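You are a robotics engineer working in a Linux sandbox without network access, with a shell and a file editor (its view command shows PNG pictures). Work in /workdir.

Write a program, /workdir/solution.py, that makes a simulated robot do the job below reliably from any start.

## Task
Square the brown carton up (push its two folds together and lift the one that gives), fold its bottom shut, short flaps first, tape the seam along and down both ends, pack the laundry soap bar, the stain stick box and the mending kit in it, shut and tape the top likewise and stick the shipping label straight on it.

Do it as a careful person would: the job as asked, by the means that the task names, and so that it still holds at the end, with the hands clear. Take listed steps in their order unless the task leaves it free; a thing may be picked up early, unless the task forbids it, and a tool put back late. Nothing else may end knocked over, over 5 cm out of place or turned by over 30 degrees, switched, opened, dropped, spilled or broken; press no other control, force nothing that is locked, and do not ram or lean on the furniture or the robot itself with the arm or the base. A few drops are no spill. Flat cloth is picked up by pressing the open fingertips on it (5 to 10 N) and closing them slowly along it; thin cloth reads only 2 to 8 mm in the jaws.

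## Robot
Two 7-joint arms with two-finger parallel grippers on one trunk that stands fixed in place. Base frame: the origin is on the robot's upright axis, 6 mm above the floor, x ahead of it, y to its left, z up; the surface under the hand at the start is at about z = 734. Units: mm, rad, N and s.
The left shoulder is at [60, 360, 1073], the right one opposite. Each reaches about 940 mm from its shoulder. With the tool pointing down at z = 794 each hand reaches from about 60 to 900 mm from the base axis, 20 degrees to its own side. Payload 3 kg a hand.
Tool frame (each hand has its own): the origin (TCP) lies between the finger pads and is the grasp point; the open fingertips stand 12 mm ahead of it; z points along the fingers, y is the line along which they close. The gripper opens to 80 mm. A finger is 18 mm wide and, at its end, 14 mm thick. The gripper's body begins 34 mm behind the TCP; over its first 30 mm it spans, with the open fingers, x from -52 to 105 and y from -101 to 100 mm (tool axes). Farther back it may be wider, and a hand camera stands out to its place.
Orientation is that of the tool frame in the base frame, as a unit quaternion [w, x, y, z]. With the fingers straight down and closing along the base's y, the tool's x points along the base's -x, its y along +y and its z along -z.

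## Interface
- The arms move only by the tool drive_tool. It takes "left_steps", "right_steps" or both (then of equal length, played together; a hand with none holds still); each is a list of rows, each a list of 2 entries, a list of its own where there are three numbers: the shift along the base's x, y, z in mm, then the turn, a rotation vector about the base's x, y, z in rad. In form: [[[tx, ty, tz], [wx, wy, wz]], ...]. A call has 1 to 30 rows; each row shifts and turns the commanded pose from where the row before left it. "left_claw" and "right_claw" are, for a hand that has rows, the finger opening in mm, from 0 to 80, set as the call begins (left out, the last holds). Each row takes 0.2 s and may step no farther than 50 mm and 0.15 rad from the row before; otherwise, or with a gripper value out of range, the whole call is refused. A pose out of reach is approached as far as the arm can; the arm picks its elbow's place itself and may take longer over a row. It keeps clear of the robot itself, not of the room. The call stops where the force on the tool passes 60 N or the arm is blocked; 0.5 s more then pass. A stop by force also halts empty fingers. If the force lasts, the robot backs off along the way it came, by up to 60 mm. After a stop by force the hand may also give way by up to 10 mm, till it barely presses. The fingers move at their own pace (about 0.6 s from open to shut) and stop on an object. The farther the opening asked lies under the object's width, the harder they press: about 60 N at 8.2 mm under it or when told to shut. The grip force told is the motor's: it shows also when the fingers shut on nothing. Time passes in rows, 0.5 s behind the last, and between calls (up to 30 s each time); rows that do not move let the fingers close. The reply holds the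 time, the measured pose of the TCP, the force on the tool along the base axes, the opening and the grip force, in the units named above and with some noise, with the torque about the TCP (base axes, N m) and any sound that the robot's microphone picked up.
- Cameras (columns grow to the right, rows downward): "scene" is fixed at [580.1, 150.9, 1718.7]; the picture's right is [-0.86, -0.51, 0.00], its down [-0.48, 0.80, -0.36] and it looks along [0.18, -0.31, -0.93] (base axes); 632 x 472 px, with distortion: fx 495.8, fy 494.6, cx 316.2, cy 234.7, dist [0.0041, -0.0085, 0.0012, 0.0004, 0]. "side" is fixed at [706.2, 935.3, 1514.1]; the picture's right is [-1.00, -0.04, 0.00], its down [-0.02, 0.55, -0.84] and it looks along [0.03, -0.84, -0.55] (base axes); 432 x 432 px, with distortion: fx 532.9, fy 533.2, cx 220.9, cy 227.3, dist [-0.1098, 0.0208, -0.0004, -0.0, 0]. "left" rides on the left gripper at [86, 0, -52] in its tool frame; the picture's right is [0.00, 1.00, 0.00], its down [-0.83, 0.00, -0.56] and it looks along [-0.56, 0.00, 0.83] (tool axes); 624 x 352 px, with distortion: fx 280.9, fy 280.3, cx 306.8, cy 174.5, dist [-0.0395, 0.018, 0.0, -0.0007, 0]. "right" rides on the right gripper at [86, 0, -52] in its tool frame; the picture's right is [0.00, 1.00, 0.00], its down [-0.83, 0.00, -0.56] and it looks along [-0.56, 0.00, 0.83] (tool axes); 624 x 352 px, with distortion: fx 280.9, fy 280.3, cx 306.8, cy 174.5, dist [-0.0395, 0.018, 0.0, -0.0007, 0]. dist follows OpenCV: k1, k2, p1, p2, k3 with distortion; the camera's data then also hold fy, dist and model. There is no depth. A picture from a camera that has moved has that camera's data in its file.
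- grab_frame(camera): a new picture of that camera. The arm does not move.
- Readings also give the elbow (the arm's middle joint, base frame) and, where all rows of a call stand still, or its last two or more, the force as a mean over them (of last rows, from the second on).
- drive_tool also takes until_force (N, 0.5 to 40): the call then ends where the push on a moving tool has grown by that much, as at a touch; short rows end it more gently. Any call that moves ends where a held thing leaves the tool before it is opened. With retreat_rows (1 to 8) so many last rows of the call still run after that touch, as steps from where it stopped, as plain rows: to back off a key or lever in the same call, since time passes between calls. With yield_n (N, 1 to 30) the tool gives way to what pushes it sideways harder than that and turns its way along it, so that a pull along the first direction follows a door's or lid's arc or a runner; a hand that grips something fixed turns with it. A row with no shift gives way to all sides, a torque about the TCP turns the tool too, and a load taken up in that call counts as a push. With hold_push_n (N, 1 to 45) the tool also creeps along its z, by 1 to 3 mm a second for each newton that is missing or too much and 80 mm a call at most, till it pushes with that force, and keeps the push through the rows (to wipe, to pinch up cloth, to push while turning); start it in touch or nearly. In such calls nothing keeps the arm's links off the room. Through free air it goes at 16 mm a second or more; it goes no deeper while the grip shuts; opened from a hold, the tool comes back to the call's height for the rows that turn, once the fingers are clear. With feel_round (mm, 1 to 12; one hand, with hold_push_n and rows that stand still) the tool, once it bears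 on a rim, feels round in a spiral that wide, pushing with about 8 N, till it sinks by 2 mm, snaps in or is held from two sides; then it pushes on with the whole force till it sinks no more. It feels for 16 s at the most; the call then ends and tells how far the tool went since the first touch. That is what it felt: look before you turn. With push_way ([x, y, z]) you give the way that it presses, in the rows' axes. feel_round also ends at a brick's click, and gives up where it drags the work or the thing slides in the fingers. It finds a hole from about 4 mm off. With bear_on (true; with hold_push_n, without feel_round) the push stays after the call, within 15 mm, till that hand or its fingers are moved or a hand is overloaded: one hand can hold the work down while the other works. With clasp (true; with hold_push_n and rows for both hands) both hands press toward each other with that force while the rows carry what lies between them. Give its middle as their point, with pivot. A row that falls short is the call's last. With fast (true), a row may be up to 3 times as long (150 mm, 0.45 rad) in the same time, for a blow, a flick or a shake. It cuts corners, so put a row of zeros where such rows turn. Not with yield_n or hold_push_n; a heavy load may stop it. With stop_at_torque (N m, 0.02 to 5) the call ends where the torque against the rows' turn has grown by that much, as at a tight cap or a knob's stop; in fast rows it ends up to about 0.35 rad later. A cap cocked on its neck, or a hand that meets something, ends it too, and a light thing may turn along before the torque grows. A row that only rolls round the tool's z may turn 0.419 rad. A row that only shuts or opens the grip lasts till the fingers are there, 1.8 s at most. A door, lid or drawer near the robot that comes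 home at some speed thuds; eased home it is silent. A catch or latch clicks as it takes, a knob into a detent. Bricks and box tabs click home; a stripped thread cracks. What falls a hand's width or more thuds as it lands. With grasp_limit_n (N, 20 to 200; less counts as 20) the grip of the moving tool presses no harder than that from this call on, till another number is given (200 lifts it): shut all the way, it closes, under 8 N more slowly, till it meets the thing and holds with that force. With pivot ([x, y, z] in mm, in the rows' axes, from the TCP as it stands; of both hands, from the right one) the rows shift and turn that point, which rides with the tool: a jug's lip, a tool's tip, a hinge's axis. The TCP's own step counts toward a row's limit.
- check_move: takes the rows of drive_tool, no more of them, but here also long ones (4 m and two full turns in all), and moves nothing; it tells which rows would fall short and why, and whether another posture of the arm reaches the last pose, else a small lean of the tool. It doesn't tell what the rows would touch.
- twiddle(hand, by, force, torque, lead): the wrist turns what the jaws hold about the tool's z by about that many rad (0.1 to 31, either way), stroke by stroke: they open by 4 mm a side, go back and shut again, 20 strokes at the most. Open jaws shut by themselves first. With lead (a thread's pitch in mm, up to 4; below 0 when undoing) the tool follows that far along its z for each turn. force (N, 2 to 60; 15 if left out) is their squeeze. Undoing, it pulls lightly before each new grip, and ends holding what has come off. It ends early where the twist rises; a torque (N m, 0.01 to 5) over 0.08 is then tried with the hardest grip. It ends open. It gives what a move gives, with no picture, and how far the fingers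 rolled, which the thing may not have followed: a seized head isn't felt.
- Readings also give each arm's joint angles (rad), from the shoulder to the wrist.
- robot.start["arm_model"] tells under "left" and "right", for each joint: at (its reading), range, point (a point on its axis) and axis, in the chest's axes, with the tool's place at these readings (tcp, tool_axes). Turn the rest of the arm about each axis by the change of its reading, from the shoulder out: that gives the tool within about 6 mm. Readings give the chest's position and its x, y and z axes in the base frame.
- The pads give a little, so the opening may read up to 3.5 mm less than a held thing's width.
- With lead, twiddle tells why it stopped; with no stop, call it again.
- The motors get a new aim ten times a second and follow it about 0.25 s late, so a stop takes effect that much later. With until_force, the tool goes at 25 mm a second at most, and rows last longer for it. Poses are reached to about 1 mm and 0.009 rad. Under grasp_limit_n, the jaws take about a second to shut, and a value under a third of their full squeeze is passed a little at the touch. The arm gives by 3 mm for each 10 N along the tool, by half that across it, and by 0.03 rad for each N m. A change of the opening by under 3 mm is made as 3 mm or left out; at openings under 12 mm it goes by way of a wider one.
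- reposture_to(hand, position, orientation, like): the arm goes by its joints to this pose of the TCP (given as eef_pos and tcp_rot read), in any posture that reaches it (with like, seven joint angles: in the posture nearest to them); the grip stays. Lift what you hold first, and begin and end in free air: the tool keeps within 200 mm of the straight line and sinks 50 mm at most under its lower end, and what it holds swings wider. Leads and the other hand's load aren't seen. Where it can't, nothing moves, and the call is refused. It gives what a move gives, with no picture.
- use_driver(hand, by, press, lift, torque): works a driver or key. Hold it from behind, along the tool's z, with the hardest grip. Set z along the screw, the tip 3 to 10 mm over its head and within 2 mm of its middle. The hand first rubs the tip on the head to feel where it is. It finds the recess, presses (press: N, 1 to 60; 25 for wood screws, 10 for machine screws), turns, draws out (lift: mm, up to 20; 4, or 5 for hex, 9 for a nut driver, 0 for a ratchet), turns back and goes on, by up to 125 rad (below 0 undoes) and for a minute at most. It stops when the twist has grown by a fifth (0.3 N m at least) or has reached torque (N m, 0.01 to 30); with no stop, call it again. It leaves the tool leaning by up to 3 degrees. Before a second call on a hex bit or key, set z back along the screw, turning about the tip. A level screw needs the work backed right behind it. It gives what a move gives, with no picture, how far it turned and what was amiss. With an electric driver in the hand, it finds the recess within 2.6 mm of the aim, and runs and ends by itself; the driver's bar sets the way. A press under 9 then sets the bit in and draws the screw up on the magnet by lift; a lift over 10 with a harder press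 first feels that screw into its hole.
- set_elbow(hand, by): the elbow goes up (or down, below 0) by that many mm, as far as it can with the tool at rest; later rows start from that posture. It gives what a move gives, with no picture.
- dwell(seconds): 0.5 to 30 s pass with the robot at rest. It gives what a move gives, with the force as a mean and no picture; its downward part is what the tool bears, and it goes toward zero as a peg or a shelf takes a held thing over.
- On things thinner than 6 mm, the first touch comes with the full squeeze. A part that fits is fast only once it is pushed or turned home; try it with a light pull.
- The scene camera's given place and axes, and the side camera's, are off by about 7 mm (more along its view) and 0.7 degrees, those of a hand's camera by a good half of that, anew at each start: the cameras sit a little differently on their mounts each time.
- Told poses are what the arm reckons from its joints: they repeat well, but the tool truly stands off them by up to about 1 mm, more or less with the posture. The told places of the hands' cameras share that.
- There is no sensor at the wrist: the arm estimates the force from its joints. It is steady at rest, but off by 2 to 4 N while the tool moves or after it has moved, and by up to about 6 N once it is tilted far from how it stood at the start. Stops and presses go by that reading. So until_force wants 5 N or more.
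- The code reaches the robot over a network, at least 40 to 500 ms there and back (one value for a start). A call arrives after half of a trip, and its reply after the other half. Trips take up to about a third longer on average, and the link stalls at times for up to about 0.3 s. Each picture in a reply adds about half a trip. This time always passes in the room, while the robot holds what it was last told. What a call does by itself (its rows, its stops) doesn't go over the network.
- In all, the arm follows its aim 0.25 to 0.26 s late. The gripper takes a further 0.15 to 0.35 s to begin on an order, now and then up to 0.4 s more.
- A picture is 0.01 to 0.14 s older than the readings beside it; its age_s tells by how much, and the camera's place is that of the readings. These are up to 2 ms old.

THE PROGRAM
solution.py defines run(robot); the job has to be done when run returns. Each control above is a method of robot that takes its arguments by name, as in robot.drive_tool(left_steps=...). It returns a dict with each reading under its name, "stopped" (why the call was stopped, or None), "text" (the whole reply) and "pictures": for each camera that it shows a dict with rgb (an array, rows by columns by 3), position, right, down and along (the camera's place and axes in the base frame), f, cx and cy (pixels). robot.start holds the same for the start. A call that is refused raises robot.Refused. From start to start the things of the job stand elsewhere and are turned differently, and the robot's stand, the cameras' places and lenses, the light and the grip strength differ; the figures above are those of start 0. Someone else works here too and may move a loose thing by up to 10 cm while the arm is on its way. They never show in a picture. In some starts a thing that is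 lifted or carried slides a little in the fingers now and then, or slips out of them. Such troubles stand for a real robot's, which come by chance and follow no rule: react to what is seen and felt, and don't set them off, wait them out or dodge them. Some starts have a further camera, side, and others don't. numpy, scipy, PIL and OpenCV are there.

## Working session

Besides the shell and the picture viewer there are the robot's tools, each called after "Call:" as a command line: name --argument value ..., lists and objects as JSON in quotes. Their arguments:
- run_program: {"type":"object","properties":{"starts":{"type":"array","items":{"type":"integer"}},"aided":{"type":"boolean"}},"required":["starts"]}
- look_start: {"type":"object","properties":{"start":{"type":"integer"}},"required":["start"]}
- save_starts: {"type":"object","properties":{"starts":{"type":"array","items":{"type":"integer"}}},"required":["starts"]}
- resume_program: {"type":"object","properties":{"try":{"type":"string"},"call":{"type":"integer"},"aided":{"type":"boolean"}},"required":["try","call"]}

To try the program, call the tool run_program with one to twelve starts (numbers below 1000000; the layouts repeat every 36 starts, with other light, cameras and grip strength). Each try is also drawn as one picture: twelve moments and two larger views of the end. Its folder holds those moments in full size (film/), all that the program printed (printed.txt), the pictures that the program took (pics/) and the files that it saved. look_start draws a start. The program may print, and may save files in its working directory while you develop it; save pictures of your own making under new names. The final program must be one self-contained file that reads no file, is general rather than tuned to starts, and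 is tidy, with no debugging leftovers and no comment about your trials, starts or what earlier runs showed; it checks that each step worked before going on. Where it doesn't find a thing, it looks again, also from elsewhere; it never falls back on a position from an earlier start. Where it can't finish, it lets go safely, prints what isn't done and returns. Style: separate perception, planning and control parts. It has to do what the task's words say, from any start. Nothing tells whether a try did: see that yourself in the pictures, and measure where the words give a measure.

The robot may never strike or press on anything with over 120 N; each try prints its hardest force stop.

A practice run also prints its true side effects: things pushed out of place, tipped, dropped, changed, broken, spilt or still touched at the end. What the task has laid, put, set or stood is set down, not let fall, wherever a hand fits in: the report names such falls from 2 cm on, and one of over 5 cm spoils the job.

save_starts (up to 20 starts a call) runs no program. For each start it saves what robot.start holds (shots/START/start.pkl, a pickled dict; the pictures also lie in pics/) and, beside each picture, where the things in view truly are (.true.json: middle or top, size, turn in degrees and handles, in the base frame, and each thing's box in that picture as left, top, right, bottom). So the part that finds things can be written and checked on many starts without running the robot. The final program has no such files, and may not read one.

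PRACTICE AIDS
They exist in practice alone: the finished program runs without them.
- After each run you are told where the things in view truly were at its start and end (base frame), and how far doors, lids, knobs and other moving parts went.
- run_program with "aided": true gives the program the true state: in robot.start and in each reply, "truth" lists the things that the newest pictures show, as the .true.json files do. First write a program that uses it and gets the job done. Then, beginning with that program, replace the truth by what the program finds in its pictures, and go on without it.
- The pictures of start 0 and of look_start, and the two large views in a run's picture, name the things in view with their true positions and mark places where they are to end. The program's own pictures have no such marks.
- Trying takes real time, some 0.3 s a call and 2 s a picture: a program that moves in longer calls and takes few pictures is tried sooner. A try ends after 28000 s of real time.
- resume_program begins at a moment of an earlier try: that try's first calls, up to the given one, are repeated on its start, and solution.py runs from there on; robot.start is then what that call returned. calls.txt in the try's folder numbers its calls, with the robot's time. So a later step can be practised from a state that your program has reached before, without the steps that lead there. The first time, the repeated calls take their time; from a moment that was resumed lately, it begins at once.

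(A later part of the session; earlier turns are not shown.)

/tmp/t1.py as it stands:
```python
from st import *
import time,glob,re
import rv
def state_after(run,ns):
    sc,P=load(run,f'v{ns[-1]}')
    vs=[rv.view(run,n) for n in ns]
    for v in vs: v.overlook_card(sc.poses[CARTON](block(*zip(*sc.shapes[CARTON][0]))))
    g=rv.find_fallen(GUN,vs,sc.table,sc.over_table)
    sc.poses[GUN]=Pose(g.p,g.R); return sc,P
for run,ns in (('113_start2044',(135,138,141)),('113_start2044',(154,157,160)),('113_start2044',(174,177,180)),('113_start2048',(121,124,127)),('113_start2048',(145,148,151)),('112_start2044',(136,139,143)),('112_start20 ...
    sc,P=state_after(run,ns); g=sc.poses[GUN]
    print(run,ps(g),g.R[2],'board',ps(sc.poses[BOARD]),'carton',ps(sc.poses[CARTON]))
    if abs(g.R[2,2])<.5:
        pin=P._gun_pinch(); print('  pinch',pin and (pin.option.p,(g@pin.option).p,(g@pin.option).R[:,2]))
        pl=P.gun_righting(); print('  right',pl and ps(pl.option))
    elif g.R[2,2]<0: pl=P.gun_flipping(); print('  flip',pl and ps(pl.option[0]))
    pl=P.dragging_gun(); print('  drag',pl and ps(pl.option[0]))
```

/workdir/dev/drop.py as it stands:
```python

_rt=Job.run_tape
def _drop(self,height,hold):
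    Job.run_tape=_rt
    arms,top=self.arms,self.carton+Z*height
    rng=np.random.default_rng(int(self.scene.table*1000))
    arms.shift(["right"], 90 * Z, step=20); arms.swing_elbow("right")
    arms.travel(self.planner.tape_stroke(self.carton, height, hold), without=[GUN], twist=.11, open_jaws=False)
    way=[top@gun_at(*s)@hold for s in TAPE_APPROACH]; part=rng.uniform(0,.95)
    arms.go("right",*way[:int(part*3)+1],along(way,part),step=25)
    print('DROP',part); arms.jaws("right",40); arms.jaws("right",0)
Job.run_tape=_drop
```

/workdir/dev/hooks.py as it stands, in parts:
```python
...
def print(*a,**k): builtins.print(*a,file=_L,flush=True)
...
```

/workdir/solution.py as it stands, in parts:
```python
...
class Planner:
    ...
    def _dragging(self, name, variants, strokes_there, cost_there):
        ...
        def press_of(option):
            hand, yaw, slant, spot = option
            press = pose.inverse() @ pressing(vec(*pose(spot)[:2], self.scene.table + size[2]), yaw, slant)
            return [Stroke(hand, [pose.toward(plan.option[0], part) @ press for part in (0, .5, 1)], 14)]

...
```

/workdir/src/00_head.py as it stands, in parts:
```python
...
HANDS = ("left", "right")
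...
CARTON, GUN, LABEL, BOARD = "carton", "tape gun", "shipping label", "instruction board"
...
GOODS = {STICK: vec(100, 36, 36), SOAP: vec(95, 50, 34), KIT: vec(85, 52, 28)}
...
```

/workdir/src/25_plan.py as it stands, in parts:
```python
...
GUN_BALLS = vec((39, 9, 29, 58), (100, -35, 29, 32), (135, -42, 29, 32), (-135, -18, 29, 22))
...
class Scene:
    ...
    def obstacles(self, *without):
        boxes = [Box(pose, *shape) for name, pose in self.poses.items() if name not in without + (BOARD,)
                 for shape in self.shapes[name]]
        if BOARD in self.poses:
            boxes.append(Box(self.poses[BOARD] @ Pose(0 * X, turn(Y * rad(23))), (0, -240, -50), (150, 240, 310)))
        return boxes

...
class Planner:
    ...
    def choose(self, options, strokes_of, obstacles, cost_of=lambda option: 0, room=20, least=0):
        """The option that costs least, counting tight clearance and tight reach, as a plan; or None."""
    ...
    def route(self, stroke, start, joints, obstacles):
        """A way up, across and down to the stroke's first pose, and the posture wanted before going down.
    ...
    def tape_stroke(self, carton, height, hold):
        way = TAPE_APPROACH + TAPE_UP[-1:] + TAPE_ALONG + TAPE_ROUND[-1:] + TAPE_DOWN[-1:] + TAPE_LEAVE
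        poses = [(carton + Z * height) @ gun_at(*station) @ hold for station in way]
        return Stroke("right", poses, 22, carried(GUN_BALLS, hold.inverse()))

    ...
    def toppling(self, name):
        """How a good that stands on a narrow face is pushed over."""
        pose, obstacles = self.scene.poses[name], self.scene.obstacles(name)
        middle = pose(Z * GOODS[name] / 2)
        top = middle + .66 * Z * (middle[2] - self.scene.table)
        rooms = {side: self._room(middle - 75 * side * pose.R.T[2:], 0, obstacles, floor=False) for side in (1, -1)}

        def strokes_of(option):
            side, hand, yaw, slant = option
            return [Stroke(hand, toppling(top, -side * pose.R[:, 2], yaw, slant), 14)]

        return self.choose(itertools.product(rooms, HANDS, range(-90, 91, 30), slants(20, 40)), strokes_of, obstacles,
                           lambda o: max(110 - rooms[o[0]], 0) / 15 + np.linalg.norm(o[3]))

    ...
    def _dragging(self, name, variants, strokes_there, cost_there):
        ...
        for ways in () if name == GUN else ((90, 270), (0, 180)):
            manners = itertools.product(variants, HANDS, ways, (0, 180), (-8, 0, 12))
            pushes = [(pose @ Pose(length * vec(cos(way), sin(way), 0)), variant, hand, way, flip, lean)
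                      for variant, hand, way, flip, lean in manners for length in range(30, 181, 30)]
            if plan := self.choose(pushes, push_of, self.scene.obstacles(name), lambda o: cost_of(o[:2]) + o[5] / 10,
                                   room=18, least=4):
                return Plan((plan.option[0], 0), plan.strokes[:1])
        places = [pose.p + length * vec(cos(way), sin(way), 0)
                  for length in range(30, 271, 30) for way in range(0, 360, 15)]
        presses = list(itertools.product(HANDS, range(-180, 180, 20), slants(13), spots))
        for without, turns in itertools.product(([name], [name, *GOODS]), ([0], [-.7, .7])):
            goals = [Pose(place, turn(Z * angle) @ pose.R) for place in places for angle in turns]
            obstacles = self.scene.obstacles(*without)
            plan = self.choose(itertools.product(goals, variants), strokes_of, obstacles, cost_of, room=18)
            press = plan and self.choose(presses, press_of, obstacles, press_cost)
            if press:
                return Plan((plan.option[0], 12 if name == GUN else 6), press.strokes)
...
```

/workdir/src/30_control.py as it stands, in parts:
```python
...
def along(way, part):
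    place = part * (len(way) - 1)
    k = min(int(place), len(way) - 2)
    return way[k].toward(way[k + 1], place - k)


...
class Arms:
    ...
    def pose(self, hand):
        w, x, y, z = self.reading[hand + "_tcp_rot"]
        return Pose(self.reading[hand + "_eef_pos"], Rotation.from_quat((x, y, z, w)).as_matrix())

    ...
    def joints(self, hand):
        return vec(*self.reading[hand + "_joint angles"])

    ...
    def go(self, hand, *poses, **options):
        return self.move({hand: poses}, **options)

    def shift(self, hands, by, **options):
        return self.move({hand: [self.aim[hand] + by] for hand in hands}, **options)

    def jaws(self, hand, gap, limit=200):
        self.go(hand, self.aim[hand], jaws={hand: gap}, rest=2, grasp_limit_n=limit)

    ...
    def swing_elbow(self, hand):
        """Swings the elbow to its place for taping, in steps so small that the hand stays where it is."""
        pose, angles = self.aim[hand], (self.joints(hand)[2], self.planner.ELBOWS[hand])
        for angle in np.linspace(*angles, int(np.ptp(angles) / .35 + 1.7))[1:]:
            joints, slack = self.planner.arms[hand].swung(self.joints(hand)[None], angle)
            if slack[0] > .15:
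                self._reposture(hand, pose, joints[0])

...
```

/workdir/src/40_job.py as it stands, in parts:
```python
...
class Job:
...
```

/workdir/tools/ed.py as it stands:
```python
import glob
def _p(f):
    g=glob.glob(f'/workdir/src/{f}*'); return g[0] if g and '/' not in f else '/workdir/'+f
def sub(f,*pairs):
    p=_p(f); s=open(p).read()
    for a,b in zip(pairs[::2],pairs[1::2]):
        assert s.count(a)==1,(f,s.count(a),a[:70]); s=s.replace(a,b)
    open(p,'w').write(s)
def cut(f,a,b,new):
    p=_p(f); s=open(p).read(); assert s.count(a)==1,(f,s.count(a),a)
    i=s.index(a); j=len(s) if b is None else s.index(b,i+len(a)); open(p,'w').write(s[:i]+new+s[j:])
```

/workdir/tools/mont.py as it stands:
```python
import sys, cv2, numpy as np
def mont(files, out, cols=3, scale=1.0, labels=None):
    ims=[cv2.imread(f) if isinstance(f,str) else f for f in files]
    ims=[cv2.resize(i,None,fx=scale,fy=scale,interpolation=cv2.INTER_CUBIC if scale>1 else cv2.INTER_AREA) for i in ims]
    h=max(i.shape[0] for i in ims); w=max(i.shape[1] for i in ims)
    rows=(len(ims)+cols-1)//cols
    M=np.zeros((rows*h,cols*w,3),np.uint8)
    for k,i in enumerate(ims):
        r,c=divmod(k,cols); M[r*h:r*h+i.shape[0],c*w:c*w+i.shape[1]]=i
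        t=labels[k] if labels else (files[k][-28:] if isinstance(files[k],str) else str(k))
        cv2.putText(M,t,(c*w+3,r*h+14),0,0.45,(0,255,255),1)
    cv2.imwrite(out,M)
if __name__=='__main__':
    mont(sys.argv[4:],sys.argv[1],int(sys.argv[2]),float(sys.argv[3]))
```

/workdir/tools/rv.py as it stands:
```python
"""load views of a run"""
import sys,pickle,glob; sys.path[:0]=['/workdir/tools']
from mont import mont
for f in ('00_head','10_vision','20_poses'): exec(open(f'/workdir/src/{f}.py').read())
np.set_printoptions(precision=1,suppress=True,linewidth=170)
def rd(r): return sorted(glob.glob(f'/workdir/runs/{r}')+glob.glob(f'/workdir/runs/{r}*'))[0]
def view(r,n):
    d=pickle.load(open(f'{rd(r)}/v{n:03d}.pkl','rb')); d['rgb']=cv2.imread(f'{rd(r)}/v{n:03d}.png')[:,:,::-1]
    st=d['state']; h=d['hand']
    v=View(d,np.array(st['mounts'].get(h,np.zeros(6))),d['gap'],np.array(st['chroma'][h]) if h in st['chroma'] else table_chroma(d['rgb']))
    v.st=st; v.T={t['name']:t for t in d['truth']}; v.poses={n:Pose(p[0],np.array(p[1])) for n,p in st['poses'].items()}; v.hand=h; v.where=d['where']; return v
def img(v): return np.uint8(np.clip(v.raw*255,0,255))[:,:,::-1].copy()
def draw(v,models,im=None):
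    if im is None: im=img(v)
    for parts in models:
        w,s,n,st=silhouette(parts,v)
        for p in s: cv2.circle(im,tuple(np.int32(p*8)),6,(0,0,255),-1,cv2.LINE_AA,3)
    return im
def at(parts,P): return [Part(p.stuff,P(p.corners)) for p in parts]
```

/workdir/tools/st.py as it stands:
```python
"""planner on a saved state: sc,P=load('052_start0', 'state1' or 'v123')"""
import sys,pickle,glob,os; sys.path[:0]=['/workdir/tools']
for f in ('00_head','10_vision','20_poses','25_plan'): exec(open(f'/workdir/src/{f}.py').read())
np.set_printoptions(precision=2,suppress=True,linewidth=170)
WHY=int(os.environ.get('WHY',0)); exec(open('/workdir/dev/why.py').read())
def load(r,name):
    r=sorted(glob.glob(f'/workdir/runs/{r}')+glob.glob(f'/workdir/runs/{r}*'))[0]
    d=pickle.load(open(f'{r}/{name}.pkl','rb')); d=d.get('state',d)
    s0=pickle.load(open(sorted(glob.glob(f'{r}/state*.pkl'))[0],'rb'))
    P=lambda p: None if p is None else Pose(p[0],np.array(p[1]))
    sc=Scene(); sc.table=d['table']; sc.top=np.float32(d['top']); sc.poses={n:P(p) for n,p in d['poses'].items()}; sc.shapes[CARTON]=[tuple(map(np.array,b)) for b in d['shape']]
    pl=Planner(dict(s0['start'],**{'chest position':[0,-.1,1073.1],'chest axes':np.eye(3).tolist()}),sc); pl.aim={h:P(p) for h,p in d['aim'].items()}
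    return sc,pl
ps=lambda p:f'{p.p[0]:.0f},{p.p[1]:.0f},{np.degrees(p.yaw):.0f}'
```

```bash
cd /workdir && sed -n '/^def toppling/,/^$/p' src/20_poses.py; cat > /tmp/e1.py <<'E'
from ed import *
sub('25_plan','''        """How a good that stands on a narrow face is pushed over."""
''','''        """How a thing that stands on a narrow face is pushed over; the gun only toward the open table."""
''','''        middle = pose(Z * GOODS[name] / 2)
''','''        middle = pose(GUN_BALLS[0, :3] if name == GUN else Z * GOODS[name] / 2)
''','''        return self.choose(itertools.product(rooms, HANDS,''','''        sides = [side for side, room in rooms.items() if name != GUN or room == max(rooms.values())]
        return self.choose(itertools.product(sides, HANDS,''')
E
./py /tmp/e1.py; sed -i "s/^    pl=P.dragging_gun.*/    pl=P.toppling(GUN); print('  topple',pl and (pl.option,pl.strokes[0].poses[0].p,pl.strokes[0].poses[-1].p))/" /tmp/t1.py;  ./py /tmp/t1.py | grep -v "pinch"
```

```text
def toppling(top, way, yaw, slant):
    """The fingertips sweep through the top of a thing that stands on a narrow face."""
    return [pressing(top + reach * way, yaw, slant) for reach in (-62, 22)]

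113_start2044 729,-205,167 [-0.8 -0.6  0. ] board 966,-172,0 carton 639,-76,-11
  right None
  topple None
113_start2044 813,-217,170 [ 0.4 -0.9  0. ] board 966,-172,0 carton 639,-76,-11
  right None
  topple ((-1, 'right', -90, array([0. , 0.8, 0. ])), array([ 779.7, -185.8,  843. ]), array([ 765.4, -268.5,  843. ]))
113_start2044 727,-300,171 [ 0.4 -0.9  0. ] board 966,-172,0 carton 639,-76,-11
  right 588,-600,69
  topple ((-1, 'right', 60, array([0., 0., 0.])), array([ 692.9, -260.8,  845.8]), array([ 679.4, -343.7,  845.8]))
113_start2048 920,-257,162 [ 0.4 -0.9  0. ] board 997,-176,-6 carton 695,-110,-16
  right None
  topple None
113_start2048 906,-212,-162 [ 0.4 -0.9  0. ] board 997,-176,-6 carton 695,-110,-16
  right None
  topple None
112_start2044 855,-196,-171 [ 0.4 -0.9  0. ] board 966,-172,0 carton 641,-80,-11
  right None
  topple ((-1, 'right', 0, array([0. , 0.8, 0. ])), array([ 811.1, -176.7,  843.2]), array([ 823.7, -259.7,  843.2]))
112_start2042 963,-207,164 [ 0.4 -0.9  0. ] board 1008,-76,-11 carton 691,-59,-11
  right 691,-570,99
  topple None
```

```bash
cd /workdir && cat > /tmp/e1.py <<'E'
from ed import *
sub('25_plan','''        """How a thing that stands on a narrow face is pushed over; the gun only toward the open table."""
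''','''        """How a good that stands on a narrow face is pushed over."""
''','''        middle = pose(GUN_BALLS[0, :3] if name == GUN else Z * GOODS[name] / 2)
''','''        middle = pose(Z * GOODS[name] / 2)
''','''        sides = [side for side, room in rooms.items() if name != GUN or room == max(rooms.values())]
        return self.choose(itertools.product(sides, HANDS,''','''        return self.choose(itertools.product(rooms, HANDS,''')
E
./py /tmp/e1.py; sed -n 1,258p src/30_control.py
```

```text
# ----------------------------------------------------------------------------
# Control: moving the arms, and pointing their cameras
# ----------------------------------------------------------------------------

class Stopped(Failure):
    """A move was stopped by force."""


class FellShort(Failure):
    """A hand did not get to its goal."""


class Missing(Failure):
    """A thing was not found on the table."""


class Slipped(Failure):
    """A held thing left the fingers."""


def along(way, part):
    place = part * (len(way) - 1)
    k = min(int(place), len(way) - 2)
    return way[k].toward(way[k + 1], place - k)


def rows_between(start, goal, step, twist):
    return max(np.linalg.norm(goal.p - start.p) / step, np.linalg.norm(rotvec(goal.R @ start.R.T)) / twist)


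class Arms:
    """Drives the hands through poses and keeps the latest readings."""

    STIFFNESS = 3.

    def __init__(self, robot, planner):
        self.robot, self.planner, self.scene = robot, planner, planner.scene
        self.reading = robot.start
        self.aim = {hand: self.pose(hand) for hand in HANDS}
        self.heard = ""
        self.laden = False

    def pose(self, hand):
        w, x, y, z = self.reading[hand + "_tcp_rot"]
        return Pose(self.reading[hand + "_eef_pos"], Rotation.from_quat((x, y, z, w)).as_matrix())

    def force(self, hand):
        return vec(*self.reading[hand + "_force"])

    def joints(self, hand):
        return vec(*self.reading[hand + "_joint angles"])

    def gap(self, hand):
        return self.reading[hand + "_finger_gap"]

    def squeeze(self, hand):
        """The grip's force; a small one is read several times, as it is hardly above the noise."""
        forces = [self.reading[hand + "_grasp_force"]]
        while np.mean(forces) < 3 and len(forces) < 7:
            self.wait(.5)
            forces.append(self.reading[hand + "_grasp_force"])
        return np.mean(forces)

    def holds(self, hand):
        return 10 < self.gap(hand) < 70 and self.squeeze(hand) > .45

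    def idle(self):
        """The hands that neither hold nor press anything."""
        return [hand for hand in HANDS if self.gap(hand) > 3
                and self.reading[hand + "_grasp_force"] < 3 and np.linalg.norm(self.force(hand)) < 9]

    def sounds(self):
        """What was heard since this was last asked."""
        heard, self.heard = self.heard, ""
        return heard

    @contextlib.contextmanager
    def carrying(self):
        """What is done in here ends where the held thing leaves the fingers; other moves go on regardless."""
        before, self.laden = self.laden, True
        try:
            with contextlib.suppress(Slipped):
                yield
        finally:
            self.laden = before

    def _note(self, reading):
        self.reading = reading
        self.heard += " ".join(line for line in reading["text"].splitlines() if line.startswith("heard"))

    def _on_aim(self, hand):
        return rows_between(self.pose(hand), self.aim[hand], 7 + .7 * np.linalg.norm(self.force(hand)), .12) < 1

    def move(self, ways, step=45., twist=.14, rest=0, jaws=None, tries=15, **options):
        """Takes the hands together through their poses; tells whether until_force ended the move."""
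        passed = {hand: [self.pose(hand) if "until_force" in options else self.aim[hand]] for hand in ways}
        for goals in zip(*ways.values()):
            count = max(rows_between(passed[hand][-1], goal, step, twist) for hand, goal in zip(ways, goals))
            parts = np.linspace(0, 1, max(int(np.ceil(count - 1e-3)), 1) + 1)[1:]
            for hand, goal in zip(ways, goals):
                passed[hand] += [passed[hand][-1].toward(goal, part) for part in parts]
        rows = {hand: [[(b.p - a.p).tolist(), rotvec(b.R @ a.R.T).tolist()] for a, b in zip(poses, poses[1:])]
                + [[[0, 0, 0], [0, 0, 0]]] * rest for hand, poses in passed.items()}
        options.update({hand + "_claw": float(gap) for hand, gap in (jaws or {}).items()})
        for first in range(0, max(map(len, rows.values())), 30):
            steps = {hand + "_steps": rows[hand][first:first + 30] for hand in ways}
            self._note(self.robot.drive_tool(**steps, **options))
            self.aim.update({hand: poses[:first + 31][-1] for hand, poses in passed.items()})
            reason = self.reading["stopped"]
            halts = dict(re.findall(r"(left|right) hand out of reach.*?row (\d+)", self.reading["text"]))
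            if reason:
                self.aim.update({hand: self.pose(hand) for hand in HANDS})
                if "left the tool" not in reason:
                    if "until_force" in options:
                        return True
                    raise Stopped(reason)
                halts = {hand: row for row in re.findall(r"in row (\d+)", reason) for hand in ways}
                if not halts or (self.laden and not any(map(self.holds, ways))):
                    raise Slipped(reason)
            if halts:
                row = first + min(map(int, halts.values()))
                goals = {hand: poses[:row + 1][-1] for hand, poses in passed.items()}
                self.aim.update(goals, **{hand: self.pose(hand) for hand in halts})
                near = all(rows_between(self.aim[hand], goals[hand], 20, .15) < 1 for hand in ways)
                if not tries or not (reason or near):
                    raise FellShort("a hand fell short of its goal")
                left = {hand: [goals[hand]] * bool(reason) + poses[row + 1:] for hand, poses in passed.items()}
                return all(left.values()) and self.move(left, step, twist, rest, tries=tries - 1, **options)
            self.aim.update({hand: self.pose(hand) for hand in ways if not self._on_aim(hand)})
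        return False

    def go(self, hand, *poses, **options):
        return self.move({hand: poses}, **options)

    def shift(self, hands, by, **options):
        return self.move({hand: [self.aim[hand] + by] for hand in hands}, **options)

    def jaws(self, hand, gap, limit=200):
        self.go(hand, self.aim[hand], jaws={hand: gap}, rest=2, grasp_limit_n=limit)

    def _exact_gap(self, hand):
        """Short moves of the jaws are whole millimetres, so how they are rounded tells the gap finely."""
        gap = self.gap(hand)
        for move, doubt in ((5, .18), (-5, .09), (5, .045), (-5, .02)):
            self.jaws(hand, gap + move - .5)
            moved = round(self.gap(hand) - gap)
            gap += moved + (-doubt if moved == move else doubt)
        return gap

    def open_in_step(self, hand, wide):
        """Long moves of the jaws end anywhere: repeats them till the gap lies just over a whole millimetre."""
        for _ in range(40):
            if abs(wrap(self.gap(hand) - .22, 1)) < .28 and abs(wrap(self._exact_gap(hand) - .22, 1)) < .095:
                return
            for opening in (76, 14, wide):
                self.jaws(hand, opening)

    def grip_lightly(self, hand, width):
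        """Centres a box between the jaws and closes them by less than the millimetre that brings the full squeeze."""
        for play in (2.6, 1.6, .6, .6):
            self.jaws(hand, width + play)
            askew = play == 1.6 and self.squeeze(hand) > 1
            self.jaws(hand, width + 7)
            if askew:
                return
        self.jaws(hand, width + wrap(self._exact_gap(hand) - .56, 1))

    def grip_firmly(self, hand, width):
        self.jaws(hand, width - 2.5)
        if self.squeeze(hand) < 10:
            self.jaws(hand, width - 7)

    def wait(self, seconds):
        for _ in range(int(np.ceil(seconds / 30))):
            self._note(self.robot.dwell(seconds=max(seconds / np.ceil(seconds / 30), .5)))

    def press(self, hand, force, reach):
        """Goes down in small steps, from just above a thing, until it bears that force."""
        free, start = self.force(hand)[2], self.aim[hand].p[2]
        while self.force(hand)[2] - free < force:
            if start - self.aim[hand].p[2] >= reach:
                return False
            self.shift([hand], -Z * max((force + free - self.force(hand)[2]) / self.STIFFNESS, .7), rest=2)
        return True

    def _reposture(self, hand, pose, joints):
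        x, y, z, w = Rotation.from_matrix(pose.R).as_quat()
        with contextlib.suppress(self.robot.Refused):
            self._note(self.robot.reposture_to(hand=hand, position=pose.p.tolist(), orientation=[w, x, y, z],
                                               like=joints.tolist()))
            self.aim[hand] = self.pose(hand)

    def swing_elbow(self, hand):
        """Swings the elbow to its place for taping, in steps so small that the hand stays where it is."""
        pose, angles = self.aim[hand], (self.joints(hand)[2], self.planner.ELBOWS[hand])
        for angle in np.linspace(*angles, int(np.ptp(angles) / .35 + 1.7))[1:]:
            joints, slack = self.planner.arms[hand].swung(self.joints(hand)[None], angle)
            if slack[0] > .15:
                self._reposture(hand, pose, joints[0])

    def obstacles(self, moving, without=()):
        """The things on the table and the hands that stand still."""
        shapes = (((-55, -101, -260), (60, 101, -37)), ((0, -20, -90), (114, 20, -50)), ((-9, -55, -40), (9, 55, 12)))
        hands = [Box(self.aim[hand], *shape) for hand in HANDS if hand not in moving for shape in shapes]
        return self.scene.obstacles(*without) + hands

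    def _cross(self, strokes, without, twist, jaws):
        """Follows the planned routes, and then takes the planned postures where there is room to."""
        obstacles = self.obstacles(strokes, without)
        routes = {hand: self.planner.route(stroke, self.aim[hand], self.joints(hand), obstacles)
                  for hand, stroke in strokes.items()}
        count = max(sum(rows_between(a, b, 42, .93 * twist) for a, b in zip(way, way[1:]))
                    for way, _ in routes.values())
        parts = np.linspace(0, 1, int(count) + 2)
        ways = {hand: [along(way, part) for part in parts] for hand, (way, _) in routes.items()}
        self.move(ways, 49, 1.06 * twist, jaws=jaws)
        for hand, (way, wanted) in routes.items():
            joints, others = self.joints(hand), self.obstacles([hand], without)
            if np.abs(joints - wanted).max() > .5 and self.planner.can_swing(strokes[hand], joints, wanted, others):
                self._reposture(hand, way[-1], wanted)

    def travel(self, *strokes, above=0., without=(), twist=.14, open_jaws=True):
        """Takes hands through free air to the start of their strokes, or that far above it; an idle hand makes way."""
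        strokes = {stroke.hand: stroke._replace(poses=[stroke.poses[0] + Z * above, *stroke.poses])
                   for stroke in strokes}
        for hand in self.idle():
            if np.linalg.norm(self.aim[hand].p - self.parking(hand).poses[0].p) > 30:
                strokes.setdefault(hand, self.parking(hand))
        try:
            self._cross(strokes, without, twist, {hand: stroke.gap for hand, stroke in strokes.items() if open_jaws})
        except FellShort:
            for hand, stroke in strokes.items():
                self._cross({hand: stroke._replace(poses=self.parking(hand).poses)}, without, twist, {})
            for hand, stroke in strokes.items():
                self._cross({hand: stroke}, without, twist, {})
        goals = {hand: stroke.poses[:1] for hand, stroke in strokes.items()}
        self.move(goals, 30, rest=2)
        astray = {hand: self.pose(hand) for hand in goals if rows_between(self.pose(hand), self.aim[hand], 2, .02) > 1}
        if astray:
            self.aim.update(astray)
            self.move(goals, rest=1)

    def set_down(self, stroke, name):
        """Puts the held thing down at the stroke's pose and opens the jaws to the stroke's gap."""
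        self.travel(stroke, above=50, without=[name], twist=.11, open_jaws=False)
        self.go(stroke.hand, stroke.poses[0] + 14 * Z, step=12, rest=1)
        self.go(stroke.hand, stroke.poses[0] + -1 * Z, step=3, until_force=14)
        self.jaws(stroke.hand, stroke.gap)
        self.shift([stroke.hand], 90 * Z, step=25)

    def parking(self, hand):
        return Stroke(hand, [Pose((380, {"left": 460, "right": -600}[hand], self.scene.table + 330), DOWN)])

    def park(self):
        self.travel(*map(self.parking, HANDS))
```

```bash
cd /workdir && cat > dev/drop2.py <<'E'

_rt=Job.run_tape
_left=[.05,.3,.55,.8]
def _drop(self,height,hold):
    arms=self.arms
    rng=np.random.default_rng(int(self.scene.table*1000)+len(_left))
    part=_left.pop(0)+rng.uniform(0,.2)
    if not _left: Job.run_tape=_rt
    arms.shift(["right"], 90 * Z, step=20); arms.swing_elbow("right")
    st=self.planner.tape_stroke(self.carton, height, hold)
    way,_=self.planner.route(st,arms.aim['right'],arms.joints('right'),arms.obstacles(['right'],[GUN]))
    arms.go("right",*[along(way,p) for p in np.linspace(0,part,12)],twist=.11)
    print('DROP',part); arms.jaws("right",40); arms.jaws("right",0)
Job.run_tape=_drop
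E
./build last=5 extra=dev/drop2.py
```

```text
(no output)
```

Call:
run_program --starts '[2041,2043,2045,2047]' --aided true

```text
start 2041: the program ran to its end; ended at 832 s after 306 calls; force stops 1, the hardest at 69 N; side effects: none; picture: runs/114_start2041/film.png
truly, at the start (base frame, mm): brown carton middle [630.0, 7.0, 740.0], turned -85.0 degrees; laundry soap bar middle [494.0, 198.0, 756.0], turned 176.0 degrees; brown carton inside top [586.0, 3.0, 827.0], turned -85.0 degrees; stain stick box middle [582.0, 287.0, 757.0], turned 175.0 degrees; mending kit middle [612.0, 192.0, 753.0], turned -120.0 degrees; shipping label middle [766.0, 282.0, 814.0], turned -67.0 degrees; brown carton back bottom flap middle [553.0, -171.0, 750.0], turned to 0.0 degrees (shut 90.0, open 0.0); label feeder middle [790.0, 292.0, 776.0], turned -67.0 degrees; brown carton back wall middle [646.0, -162.0, 750.0], turned to 178.0 degrees (shut 90.0, open 0.0); brown carton front bottom flap middle [537.0, -1.0, 740.0], turned to 0.0 degrees (shut 90.0, open 0.0); brown carton left bottom flap middle [537.0, 34.0, 747.0], turned to 0.0 degrees (shut 90.0, open 0.0); brown carton back top flap middle [740.0, -153.0, 750.0], turned to 0.0 degrees (shut 90.0, open 0.0); brown carton left wall middle [627.0, 42.0, 747.0], turned to 2.0 degrees (shut 90.0, open 0.0); brown carton front top flap middle [724.0, 16.0, 740.0], turned to 0.0 degrees (shut 90.0, open 0.0); brown carton left top flap middle [717.0, 51.0, 747.0], turned to 0.0 degrees (shut 90.0, open 0.0); blue tape gun middle [675.0, -357.0, 768.0], turned 30.0 degrees
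truly, at the end (base frame, mm): brown carton middle [663.0, -154.0, 875.0], turned -11.0 degrees; laundry soap bar middle [494.0, 198.0, 756.0], turned 176.0 degrees; brown carton inside top [681.0, -69.0, 920.0], turned -11.0 degrees; stain stick box middle [582.0, 287.0, 757.0], turned 175.0 degrees; mending kit middle [612.0, 192.0, 753.0], turned -120.0 degrees; shipping label middle [766.0, 282.0, 814.0], turned -67.0 degrees; brown carton left bottom flap middle [606.0, -55.0, 921.0], turned to 91.1 degrees (shut 90.0, open 0.0); brown carton front bottom flap middle [670.0, -120.0, 951.0], turned to 53.4 degrees (shut 90.0, open 0.0); brown carton back bottom flap middle [697.0, -19.0, 951.0], turned to 53.4 degrees (shut 90.0, open 0.0); brown carton left wall middle [564.0, -45.0, 875.0], turned to 87.7 degrees (shut 90.0, open 0.0); brown carton right bottom flap middle [761.0, -83.0, 921.0], turned to 90.8 degrees (shut 90.0, open 0.0); brown carton back wall middle [704.0, 15.0, 875.0], turned to 92.3 degrees (shut 90.0, open 0.0); brown carton left top flap middle [564.0, -45.0, 785.0], turned to -0.0 degrees (shut 90.0, open 0.0); brown carton right wall middle [803.0, -93.0, 875.0], turned to 87.7 degrees (shut 90.0, open 0.0); brown carton front top flap middle [664.0, -153.0, 781.0], turned to 1.4 degrees (shut 90.0, open 0.0); brown carton back top flap middle [704.0, 14.0, 781.0], turned to 0.8 degrees (shut 90.0, open 0.0)
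truly, parts that move: brown carton back bottom flap turns from 90 (shut) to 0 (open) degrees: 0 at the start, 0 to 90.3 on the way, 53.4 at the end; brown carton back wall turns from 90 (shut) to 0 (open) degrees: 178 at the start, 45 to 178 on the way, 92.3 at the end; brown carton front bottom flap turns from 90 (shut) to 0 (open) degrees: 0 at the start, -0.1 to 90.3 on the way, 53.4 at the end; brown carton left bottom flap turns from 90 (shut) to 0 (open) degrees: 0 at the start, 0 to 151.8 on the way, 91.1 at the end; brown carton back top flap turns from 90 (shut) to 0 (open) degrees: 0 at the start, -1.3 to 1.3 on the way, 0.8 at the end; brown carton left wall turns from 90 (shut) to 0 (open) degrees: 2 at the start, 2 to 135 on the way, 87.7 at the end; brown carton front top flap turns from 90 (shut) to 0 (open) degrees: 0 at the start, 0 to 2.7 on the way, 1.4 at the end; brown carton left top flap turns from 90 (shut) to 0 (open) degrees: 0 at the start, 0 to 0 on the way, -0 at the end
FAILED step 5 call 306: Stopped stopped in row 7 (right hand): the force on the tool passed its limit at 69 N (the readings are from after the stop); the commanded pose is now the me sim 832s real 801s

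start 2043: the program ran to its end; ended at 843 s after 344 calls; force stops 0; side effects: none; picture: runs/114_start2043/film.png
truly, at the start (base frame, mm): brown carton middle [697.0, -184.0, 743.0], turned -103.0 degrees; laundry soap bar middle [598.0, 45.0, 758.0], turned -77.0 degrees; brown carton inside top [654.0, -174.0, 830.0], turned -103.0 degrees; stain stick box middle [773.0, -9.0, 759.0], turned 173.0 degrees; mending kit middle [715.0, 87.0, 755.0], turned -87.0 degrees; shipping label middle [846.0, 103.0, 817.0], turned -77.0 degrees; brown carton back bottom flap middle [569.0, -330.0, 753.0], turned to 0.0 degrees (shut 90.0, open 0.0); brown carton back wall middle [660.0, -350.0, 753.0], turned to 178.0 degrees (shut 90.0, open 0.0); brown carton front bottom flap middle [606.0, -164.0, 743.0], turned to 0.0 degrees (shut 90.0, open 0.0); brown carton left bottom flap middle [617.0, -130.0, 750.0], turned to 0.0 degrees (shut 90.0, open 0.0); brown carton left wall middle [705.0, -150.0, 750.0], turned to 2.0 degrees (shut 90.0, open 0.0); brown carton back top flap middle [752.0, -370.0, 753.0], turned to 0.0 degrees (shut 90.0, open 0.0); label feeder middle [871.0, 109.0, 779.0], turned -77.0 degrees; brown carton front top flap middle [789.0, -204.0, 743.0], turned to 0.0 degrees (shut 90.0, open 0.0); brown carton left top flap middle [793.0, -169.0, 750.0], turned to 0.0 degrees (shut 90.0, open 0.0)
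truly, at the end (base frame, mm): brown carton middle [644.0, -234.0, 878.0], turned -15.0 degrees; laundry soap bar middle [598.0, 45.0, 758.0], turned -77.0 degrees; brown carton inside top [667.0, -150.0, 922.0], turned -15.0 degrees; stain stick box middle [773.0, -9.0, 759.0], turned 173.0 degrees; mending kit middle [715.0, 87.0, 755.0], turned -87.0 degrees; shipping label middle [846.0, 103.0, 817.0], turned -77.0 degrees; brown carton right bottom flap middle [746.0, -170.0, 924.0], turned to 91.2 degrees (shut 90.0, open 0.0); brown carton right wall middle [788.0, -183.0, 878.0], turned to 87.8 degrees (shut 90.0, open 0.0); brown carton back bottom flap middle [685.0, -110.0, 928.0], turned to 90.2 degrees (shut 90.0, open 0.0); brown carton front bottom flap middle [655.0, -192.0, 928.0], turned to 90.2 degrees (shut 90.0, open 0.0); brown carton back wall middle [696.0, -68.0, 878.0], turned to 92.2 degrees (shut 90.0, open 0.0); brown carton left bottom flap middle [594.0, -131.0, 925.0], turned to 90.0 degrees (shut 90.0, open 0.0); brown carton right top flap middle [787.0, -183.0, 788.0], turned to 0.0 degrees (shut 90.0, open 0.0); brown carton back top flap middle [696.0, -69.0, 784.0], turned to 1.1 degrees (shut 90.0, open 0.0); brown carton front top flap middle [644.0, -233.0, 784.0], turned to 1.5 degrees (shut 90.0, open 0.0); brown carton left wall middle [553.0, -118.0, 878.0], turned to 87.8 degrees (shut 90.0, open 0.0)
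truly, parts that move: brown carton back bottom flap turns from 90 (shut) to 0 (open) degrees: 0 at the start, 0 to 90.3 on the way, 90.2 at the end; brown carton back wall turns from 90 (shut) to 0 (open) degrees: 178 at the start, 45 to 178 on the way, 92.2 at the end; brown carton front bottom flap turns from 90 (shut) to 0 (open) degrees: 0 at the start, 0 to 90.3 on the way, 90.2 at the end; brown carton left bottom flap turns from 90 (shut) to 0 (open) degrees: 0 at the start, 0 to 148.9 on the way, 90 at the end; brown carton left wall turns from 90 (shut) to 0 (open) degrees: 2 at the start, 2 to 135 on the way, 87.8 at the end; brown carton back top flap turns from 90 (shut) to 0 (open) degrees: 0 at the start, 0 to 2.5 on the way, 1.1 at the end; brown carton front top flap turns from 90 (shut) to 0 (open) degrees: 0 at the start, 0 to 2.6 on the way, 1.5 at the end; brown carton left top flap turns from 90 (shut) to 0 (open) degrees: 0 at the start, 0 to 0 on the way, 0 at the end
ALL DONE sim 843s real 842s

start 2045: the program ran to its end; ended at 890 s after 347 calls; force stops 0; side effects: none; picture: runs/114_start2045/film.png
truly, at the start (base frame, mm): brown carton middle [700.0, -164.0, 735.0], turned -97.0 degrees; laundry soap bar middle [525.0, 24.0, 750.0], turned 167.0 degrees; brown carton inside top [655.0, -158.0, 822.0], turned -97.0 degrees; stain stick box middle [600.0, 136.0, 751.0], turned 51.0 degrees; mending kit middle [702.0, 60.0, 747.0], turned -116.0 degrees; shipping label middle [837.0, 80.0, 808.0], turned -71.0 degrees; brown carton back bottom flap middle [585.0, -320.0, 745.0], turned to 0.0 degrees (shut 90.0, open 0.0); brown carton front bottom flap middle [607.0, -152.0, 735.0], turned to 0.0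 degrees (shut 90.0, open 0.0); brown carton back wall middle [678.0, -332.0, 745.0], turned to 178.0 degrees (shut 90.0, open 0.0); brown carton left bottom flap middle [615.0, -117.0, 742.0], turned to 0.0 degrees (shut 90.0, open 0.0); brown carton left wall middle [704.0, -129.0, 742.0], turned to 2.0 degrees (shut 90.0, open 0.0); brown carton back top flap middle [772.0, -344.0, 745.0], turned to 0.0 degrees (shut 90.0, open 0.0); brown carton front top flap middle [793.0, -175.0, 735.0], turned to 0.0 degrees (shut 90.0, open 0.0); brown carton left top flap middle [793.0, -140.0, 742.0], turned to 0.0 degrees (shut 90.0, open 0.0)
truly, at the end (base frame, mm): brown carton middle [666.0, -181.0, 870.0], turned -15.0 degrees; laundry soap bar middle [525.0, 24.0, 750.0], turned 167.0 degrees; brown carton inside top [688.0, -97.0, 914.0], turned -15.0 degrees; stain stick box middle [600.0, 136.0, 751.0], turned 51.0 degrees; mending kit middle [702.0, 60.0, 747.0], turned -116.0 degrees; shipping label middle [837.0, 80.0, 808.0], turned -71.0 degrees; brown carton right bottom flap middle [768.0, -117.0, 916.0], turned to 91.1 degrees (shut 90.0, open 0.0); brown carton right wall middle [809.0, -129.0, 870.0], turned to 87.8 degrees (shut 90.0, open 0.0); brown carton back bottom flap middle [706.0, -57.0, 920.0], turned to 90.2 degrees (shut 90.0, open 0.0); brown carton front bottom flap middle [677.0, -139.0, 920.0], turned to 90.2 degrees (shut 90.0, open 0.0); brown carton back wall middle [717.0, -15.0, 870.0], turned to 92.2 degrees (shut 90.0, open 0.0); brown carton left bottom flap middle [615.0, -79.0, 916.0], turned to 90.1 degrees (shut 90.0, open 0.0); brown carton right top flap middle [809.0, -129.0, 780.0], turned to 0.0 degrees (shut 90.0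, open 0.0); brown carton back top flap middle [716.0, -16.0, 776.0], turned to 1.5 degrees (shut 90.0, open 0.0); brown carton front top flap middle [666.0, -180.0, 776.0], turned to 1.4 degrees (shut 90.0, open 0.0); brown carton left wall middle [574.0, -66.0, 870.0], turned to 87.8 degrees (shut 90.0, open 0.0)
truly, parts that move: brown carton back bottom flap turns from 90 (shut) to 0 (open) degrees: 0 at the start, 0 to 90.3 on the way, 90.2 at the end; brown carton front bottom flap turns from 90 (shut) to 0 (open) degrees: 0 at the start, -1.5 to 90.3 on the way, 90.2 at the end; brown carton back wall turns from 90 (shut) to 0 (open) degrees: 178 at the start, 45 to 178 on the way, 92.2 at the end; brown carton left bottom flap turns from 90 (shut) to 0 (open) degrees: 0 at the start, 0 to 150.3 on the way, 90.1 at the end; brown carton left wall turns from 90 (shut) to 0 (open) degrees: 2 at the start, 2 to 135 on the way, 87.8 at the end; brown carton back top flap turns from 90 (shut) to 0 (open) degrees: 0 at the start, -0.2 to 1.7 on the way, 1.5 at the end; brown carton front top flap turns from 90 (shut) to 0 (open) degrees: 0 at the start, 0 to 2.3 on the way, 1.4 at the end; brown carton left top flap turns from 90 (shut) to 0 (open) degrees: 0 at the start, 0 to 0 on the way, -0 at the end
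ALL DONE sim 889s real 873s

start 2047: the program ran to its end; ended at 782 s after 287 calls; force stops 0; side effects: none; picture: runs/114_start2047/film.png
truly, at the start (base frame, mm): brown carton middle [528.0, -252.0, 745.0], turned -76.0 degrees; laundry soap bar middle [588.0, -69.0, 761.0], turned -5.0 degrees; brown carton inside top [485.0, -263.0, 832.0], turned -76.0 degrees; stain stick box middle [530.0, 29.0, 762.0], turned -50.0 degrees; mending kit middle [633.0, 20.0, 758.0], turned -83.0 degrees; shipping label middle [723.0, -15.0, 819.0], turned -98.0 degrees; brown carton left bottom flap middle [433.0, -240.0, 752.0], turned to 0.0 degrees (shut 90.0, open 0.0); brown carton front bottom flap middle [438.0, -275.0, 745.0], turned to 0.0 degrees (shut 90.0, open 0.0); brown carton left wall middle [520.0, -218.0, 752.0], turned to 2.0 degrees (shut 90.0, open 0.0); brown carton back bottom flap middle [480.0, -440.0, 755.0], turned to 0.0 degrees (shut 90.0, open 0.0); brown carton back wall middle [571.0, -416.0, 755.0], turned to 178.0 degrees (shut 90.0, open 0.0); brown carton left top flap middle [607.0, -195.0, 752.0], turned to 0.0 degrees (shut 90.0, open 0.0); brown carton front top flap middle [619.0, -229.0, 745.0], turned to 0.0 degrees (shut 90.0, open 0.0); brown carton back top flap middle [662.0, -393.0, 755.0], turned to 0.0 degrees (shut 90.0, open 0.0)
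truly, at the end (base frame, mm): brown carton middle [534.0, -154.0, 880.0], turned -164.0 degrees; laundry soap bar middle [588.0, -69.0, 761.0], turned -5.0 degrees; brown carton inside top [559.0, -237.0, 925.0], turned -164.0 degrees; stain stick box middle [530.0, 29.0, 762.0], turned -50.0 degrees; mending kit middle [633.0, 20.0, 758.0], turned -83.0 degrees; shipping label middle [723.0, -15.0, 819.0], turned -98.0 degrees; brown carton left bottom flap middle [631.0, -214.0, 926.0], turned to 91.1 degrees (shut 90.0, open 0.0); brown carton back bottom flap middle [568.0, -289.0, 957.0], turned to 53.4 degrees (shut 90.0, open 0.0); brown carton front bottom flap middle [544.0, -187.0, 957.0], turned to 53.4 degrees (shut 90.0, open 0.0); brown carton left wall middle [673.0, -204.0, 880.0], turned to 87.9 degrees (shut 90.0, open 0.0); brown carton back wall middle [578.0, -322.0, 880.0], turned to 92.1 degrees (shut 90.0, open 0.0); brown carton right bottom flap middle [481.0, -262.0, 926.0], turned to 90.6 degrees (shut 90.0, open 0.0); brown carton left top flap middle [672.0, -204.0, 790.0], turned to 1.4 degrees (shut 90.0, open 0.0); brown carton right wall middle [439.0, -272.0, 880.0], turned to 87.9 degrees (shut 90.0, open 0.0); brown carton back top flap middle [578.0, -321.0, 786.0], turned to 1.0 degrees (shut 90.0, open 0.0); brown carton front top flap middle [535.0, -155.0, 786.0], turned to 1.2 degrees (shut 90.0, open 0.0)
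truly, parts that move: brown carton left bottom flap turns from 90 (shut) to 0 (open) degrees: 0 at the start, 0 to 151.8 on the way, 91.1 at the end; brown carton front bottom flap turns from 90 (shut) to 0 (open) degrees: 0 at the start, 0 to 90.3 on the way, 53.4 at the end; brown carton left wall turns from 90 (shut) to 0 (open) degrees: 2 at the start, 2 to 135 on the way, 87.9 at the end; brown carton back bottom flap turns from 90 (shut) to 0 (open) degrees: 0 at the start, -0.6 to 90.3 on the way, 53.4 at the end; brown carton back wall turns from 90 (shut) to 0 (open) degrees: 178 at the start, 45 to 178 on the way, 92.1 at the end; brown carton left top flap turns from 90 (shut) to 0 (open) degrees: 0 at the start, 0 to 1.4 on the way, 1.4 at the end; brown carton front top flap turns from 90 (shut) to 0 (open) degrees: 0 at the start, 0 to 1.4 on the way, 1.2 at the end; brown carton back top flap turns from 90 (shut) to 0 (open) degrees: 0 at the start, -0.6 to 2 on the way, 1 at the end
FAILED step 5 call 287: Failure no way was found to shift the tape gun sim 782s real 757s
```

```bash
cd /workdir && cat > tools/dr.sh <<'E'
#!/bin/bash
for r in "$@"; do echo "== $r"; grep "DROP" -A900 $r/log.txt | awk '/PIC right/{match($0,/tape:[^ ]*/); if(RSTART)t=substr($0,RSTART+5,RLENGTH-5); n=$1} /find_fallen tape/{f=$5} /DROP/{printf "DROP %.2f\n",$2} /gun_righting|gun_flipping|dragging_gun/&&/->/{print "   ",n,t,"est",f,$1,$3} /travel<grip_gun/{print "   ",n,t,"est",f,"grip"} /!!/{print substr($0,1,110)}' | uniq; done
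E
chmod +x tools/dr.sh; tools/dr.sh runs/114_*; grep -B7 "!!" runs/114_start2041/log.txt | cut -c1-200 | tail -12
```

```text
== runs/114_start2041
DROP 0.10
    [142] 663,-217,788/-28/t90 est 648.1,-242.1,-28.4 gun_righting 616.8,-421.5,-51.0
    [171] 606,-432,768/-43 est 604.3,-429.3,-43.0 grip
DROP 0.45
    [210] 603,-325,768/-73 est 602.4,-322.1,-72.8 grip
DROP 0.71
    [238] 817,-305,766/-138/t175 est 816.3,-301.5,-138.0 gun_flipping None
    [238] 817,-305,766/-138/t175 est 816.3,-301.5,-138.0 dragging_gun (769.7,-475.4,-97.9
    [258] 779,-472,766/-97/t176 est 778.4,-469.3,-97.5 gun_flipping (720.0,-560.0,0.0
    [288] 735,-564,768/2 est 732.5,-563.2,1.8 grip
DROP 0.96
  !! Stopped stopped in row 7 (right hand): the force on the tool passed its limit at 69 N (the reading
== runs/114_start2043
DROP 0.31
    [185] 684,-579,770/-24 est 681.8,-577.2,-24.5 grip
DROP 0.68
    [225] 667,-419,770/-118 est 668.4,-416.4,-118.5 grip
DROP 0.97
    [254] 865,-372,770/130 est 865.6,-374.1,129.8 dragging_gun (775.6,-374.1,89.7
    [286] 777,-372,770/94 est 776.3,-373.4,93.6 grip
== runs/114_start2045
DROP 0.25
    [155] 715,-538,762/-33 est 713.2,-535.7,-33.0 grip
DROP 0.31
    [194] 657,-494,762/-49 est 655.7,-491.8,-48.3 grip
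  !! Slipped stopped in row 5 (right hand): the held thing left the tool; the commanded pose is now the
    [230] 642,-499,762/-44 est 640.8,-496.5,-43.8 grip
DROP 0.88
    [260] 811,-271,783/-131/t90 est 789.1,-251.0,-130.8 gun_righting 646.2,-490.5,99.0
    [289] 662,-490,762/109 est 662.2,-491.6,109.0 grip
== runs/114_start2047
DROP 0.25
    [156] 580,-711,773/-27 est 578.8,-710.2,-26.5 grip
DROP 0.34
    [197] 580,-617,773/-57 est 580.0,-614.3,-57.3 grip
DROP 0.75
    [228] 685,-380,773/-113 est 687.8,-378.0,-112.5 dragging_gun (625.7,-609.8,-112.5
    [257] 624,-612,773/-113 est 625.4,-610.6,-113.2 grip
DROP 0.97
    [287] 754,-312,771/-130/t176 est 756.1,-310.3,-130.3 gun_flipping None
    [287] 754,-312,771/-130/t176 est 756.1,-310.3,-130.3 dragging_gun None
  !! Failure no way was found to shift the tape gun
[300] 815s _drop<tape  |r 691,-583,860 F-2,1,-5 g22.1/38.1 q-0.3,0.6,-0.1,1.9,0.3,0.4,-0.6
[301] 817s _reposture<swing_elbow repost |r 692,-582,858 F-1,0,-4 g22.1/37.2 q-0.5,0.6,0.1,1.9,0.1,0.4,-0.5
[302] 823s _drop<tape  |r 747,-309,1056 F-1,-0,-6 g22.1/38.1 q-0.5,0.5,0.4,1.7,1.2,1.3,1.0
DROP 0.9588665480877485
[303] 825s jaws<_drop  |r 748,-309,1055 F-2,2,-5 g40.1 q-0.5,0.5,0.4,1.7,1.2,1.3,1.0 heard: thud
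[304] 828s jaws<_drop  |r 747,-310,1056 F-2,1,-2 g22.4/38.3 q-0.5,0.5,0.4,1.7,1.2,1.3,1.0
[305] 830s _cross<travel  |r 737,-322,1050 F-1,1,-1 g0.0/29.8 q-0.5,0.4,0.3,1.7,1.0,1.2,0.7 stopped in row 7 (right hand): the force on the tool passed its limit at 69 N (the readings are from after t
  !! Stopped stopped in row 7 (right hand): the force on the tool passed its limit at 69 N (the reading
```

```bash
cd /workdir && sed -i "s/^for run,ns in .*/for run,ns in (('114_start2047',(281,284,287)),):/; s/^    pl=P.toppling.*/    pl=P.dragging_gun(); print('  drag',pl and ps(pl.option[0]))/" /tmp/t1.py; ls runs/114_start2047/v28*.png; WHY=1 ./py /tmp/t1.py; ./py tools/mont.py /tmp/n.png 2 0.7 runs/114_start2047/v281.png runs/114_start2047/v284.png
```

```text
runs/114_start2047/v281.png
runs/114_start2047/v284.png
runs/114_start2047/v287.png
114_start2047 756,-310,-130 [ 0.1  0.  -1. ] board 832,-341,-25 carton 557,-238,17
   WHY gun_flipping 525 of 525
      None room 39@0 
      right room -31@0 slack 0.10 pose1 j7 q=[ 0.2  0.9 -0.1  1.4  0.6  0.7  2. ] wrist -55@0
  flip None
   WHY _dragging 214 of 216
      None room 38@0 
      right room -18@3 slack -0.08 pose3 j7 q=[ 0.1  0.7 -0.1  2.   0.1  0.5  2.1] wrist -46@3
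   WHY _dragging 430 of 432
      None room 19@0 
      right room -8@1 slack 0.15 pose0 j7 q=[-0.3  0.5  0.1  2.4 -0.1  0.3 -3.5] wrist -17@1
   WHY _dragging 214 of 216
      None room 38@0 
      right room -18@3 slack -0.08 pose3 j7 q=[ 0.1  0.7 -0.1  2.   0.1  0.5  2.1] wrist -46@3
   WHY _dragging 430 of 432
      None room 19@0 
      right room -8@1 slack 0.15 pose0 j7 q=[-0.3  0.5  0.1  2.4 -0.1  0.3 -3.5] wrist -17@1
  drag None
```

View /tmp/n.png

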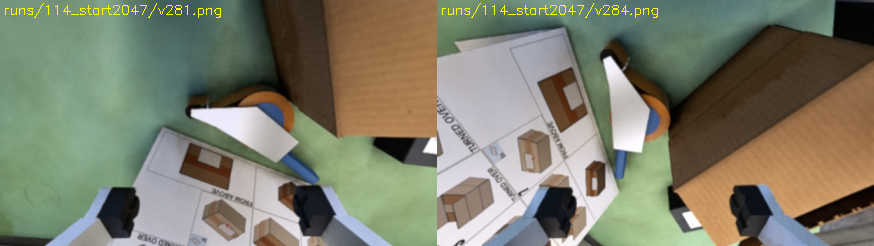

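```bash
cd /workdir && cat > /tmp/e1.py <<'E'
from ed import *
sub('25_plan','for length in range(30, 271, 30) for way','for length in range(30, 421, 30) for way')
E
./py /tmp/e1.py; sed -i "s/^for run,ns in .*/for run,ns in (('114_start2047',(281,284,287)),('113_start2048',(121,124,127)),('112_start2049',(142,))):/" /tmp/t1.py; WHY=0 ./py /tmp/t1.py; sed -n '/        for without, turns in/,/^    def /p' src/25_plan.py
```

```text
114_start2047 756,-310,-130 [ 0.1  0.  -1. ] board 832,-341,-25 carton 557,-238,17
  flip None
  drag 546,-674,-130
113_start2048 920,-257,162 [ 0.4 -0.9  0. ] board 997,-176,-6 carton 695,-110,-16
  pinch None
  right None
  drag 601,-343,162
112_start2049 920,-134,-132 [0. 0. 1.] board 916,-226,-16 carton 666,-130,-15
  drag None
        for without, turns in itertools.product(([name], [name, *GOODS]), ([0], [-.7, .7])):
            goals = [Pose(place, turn(Z * angle) @ pose.R) for place in places for angle in turns]
            obstacles = self.scene.obstacles(*without)
            plan = self.choose(itertools.product(goals, variants), strokes_of, obstacles, cost_of, room=18)
            press = plan and self.choose(presses, press_of, obstacles, press_cost)
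            if press:
                return Plan((plan.option[0], 12 if name == GUN else 6), press.strokes)
        return None

    def label_spot(self):
```

```bash
cd /workdir && cat > /tmp/e1.py <<'E'
from ed import *
sub('25_plan','@ press for part in (0, .5, 1)], 14)]','@ press for part in np.linspace(0, 1, 6)], 14)]')
E
./py /tmp/e1.py; awk 'length>120' src/*.py; ./py /tmp/t1.py; cp -r src bak/src_115; ./build final && wc -l solution.py && python3 -m pyflakes solution.py 2>&1 | head
```

```text
114_start2047 756,-310,-130 [ 0.1  0.  -1. ] board 832,-341,-25 carton 557,-238,17
  flip None
  drag 546,-674,-130
113_start2048 920,-257,162 [ 0.4 -0.9  0. ] board 997,-176,-6 carton 695,-110,-16
  pinch None
  right None
  drag 601,-343,162
112_start2049 920,-134,-132 [0. 0. 1.] board 916,-226,-16 carton 666,-130,-15
  drag None
2802 solution.py
python3.13: No module named pyflakes
```

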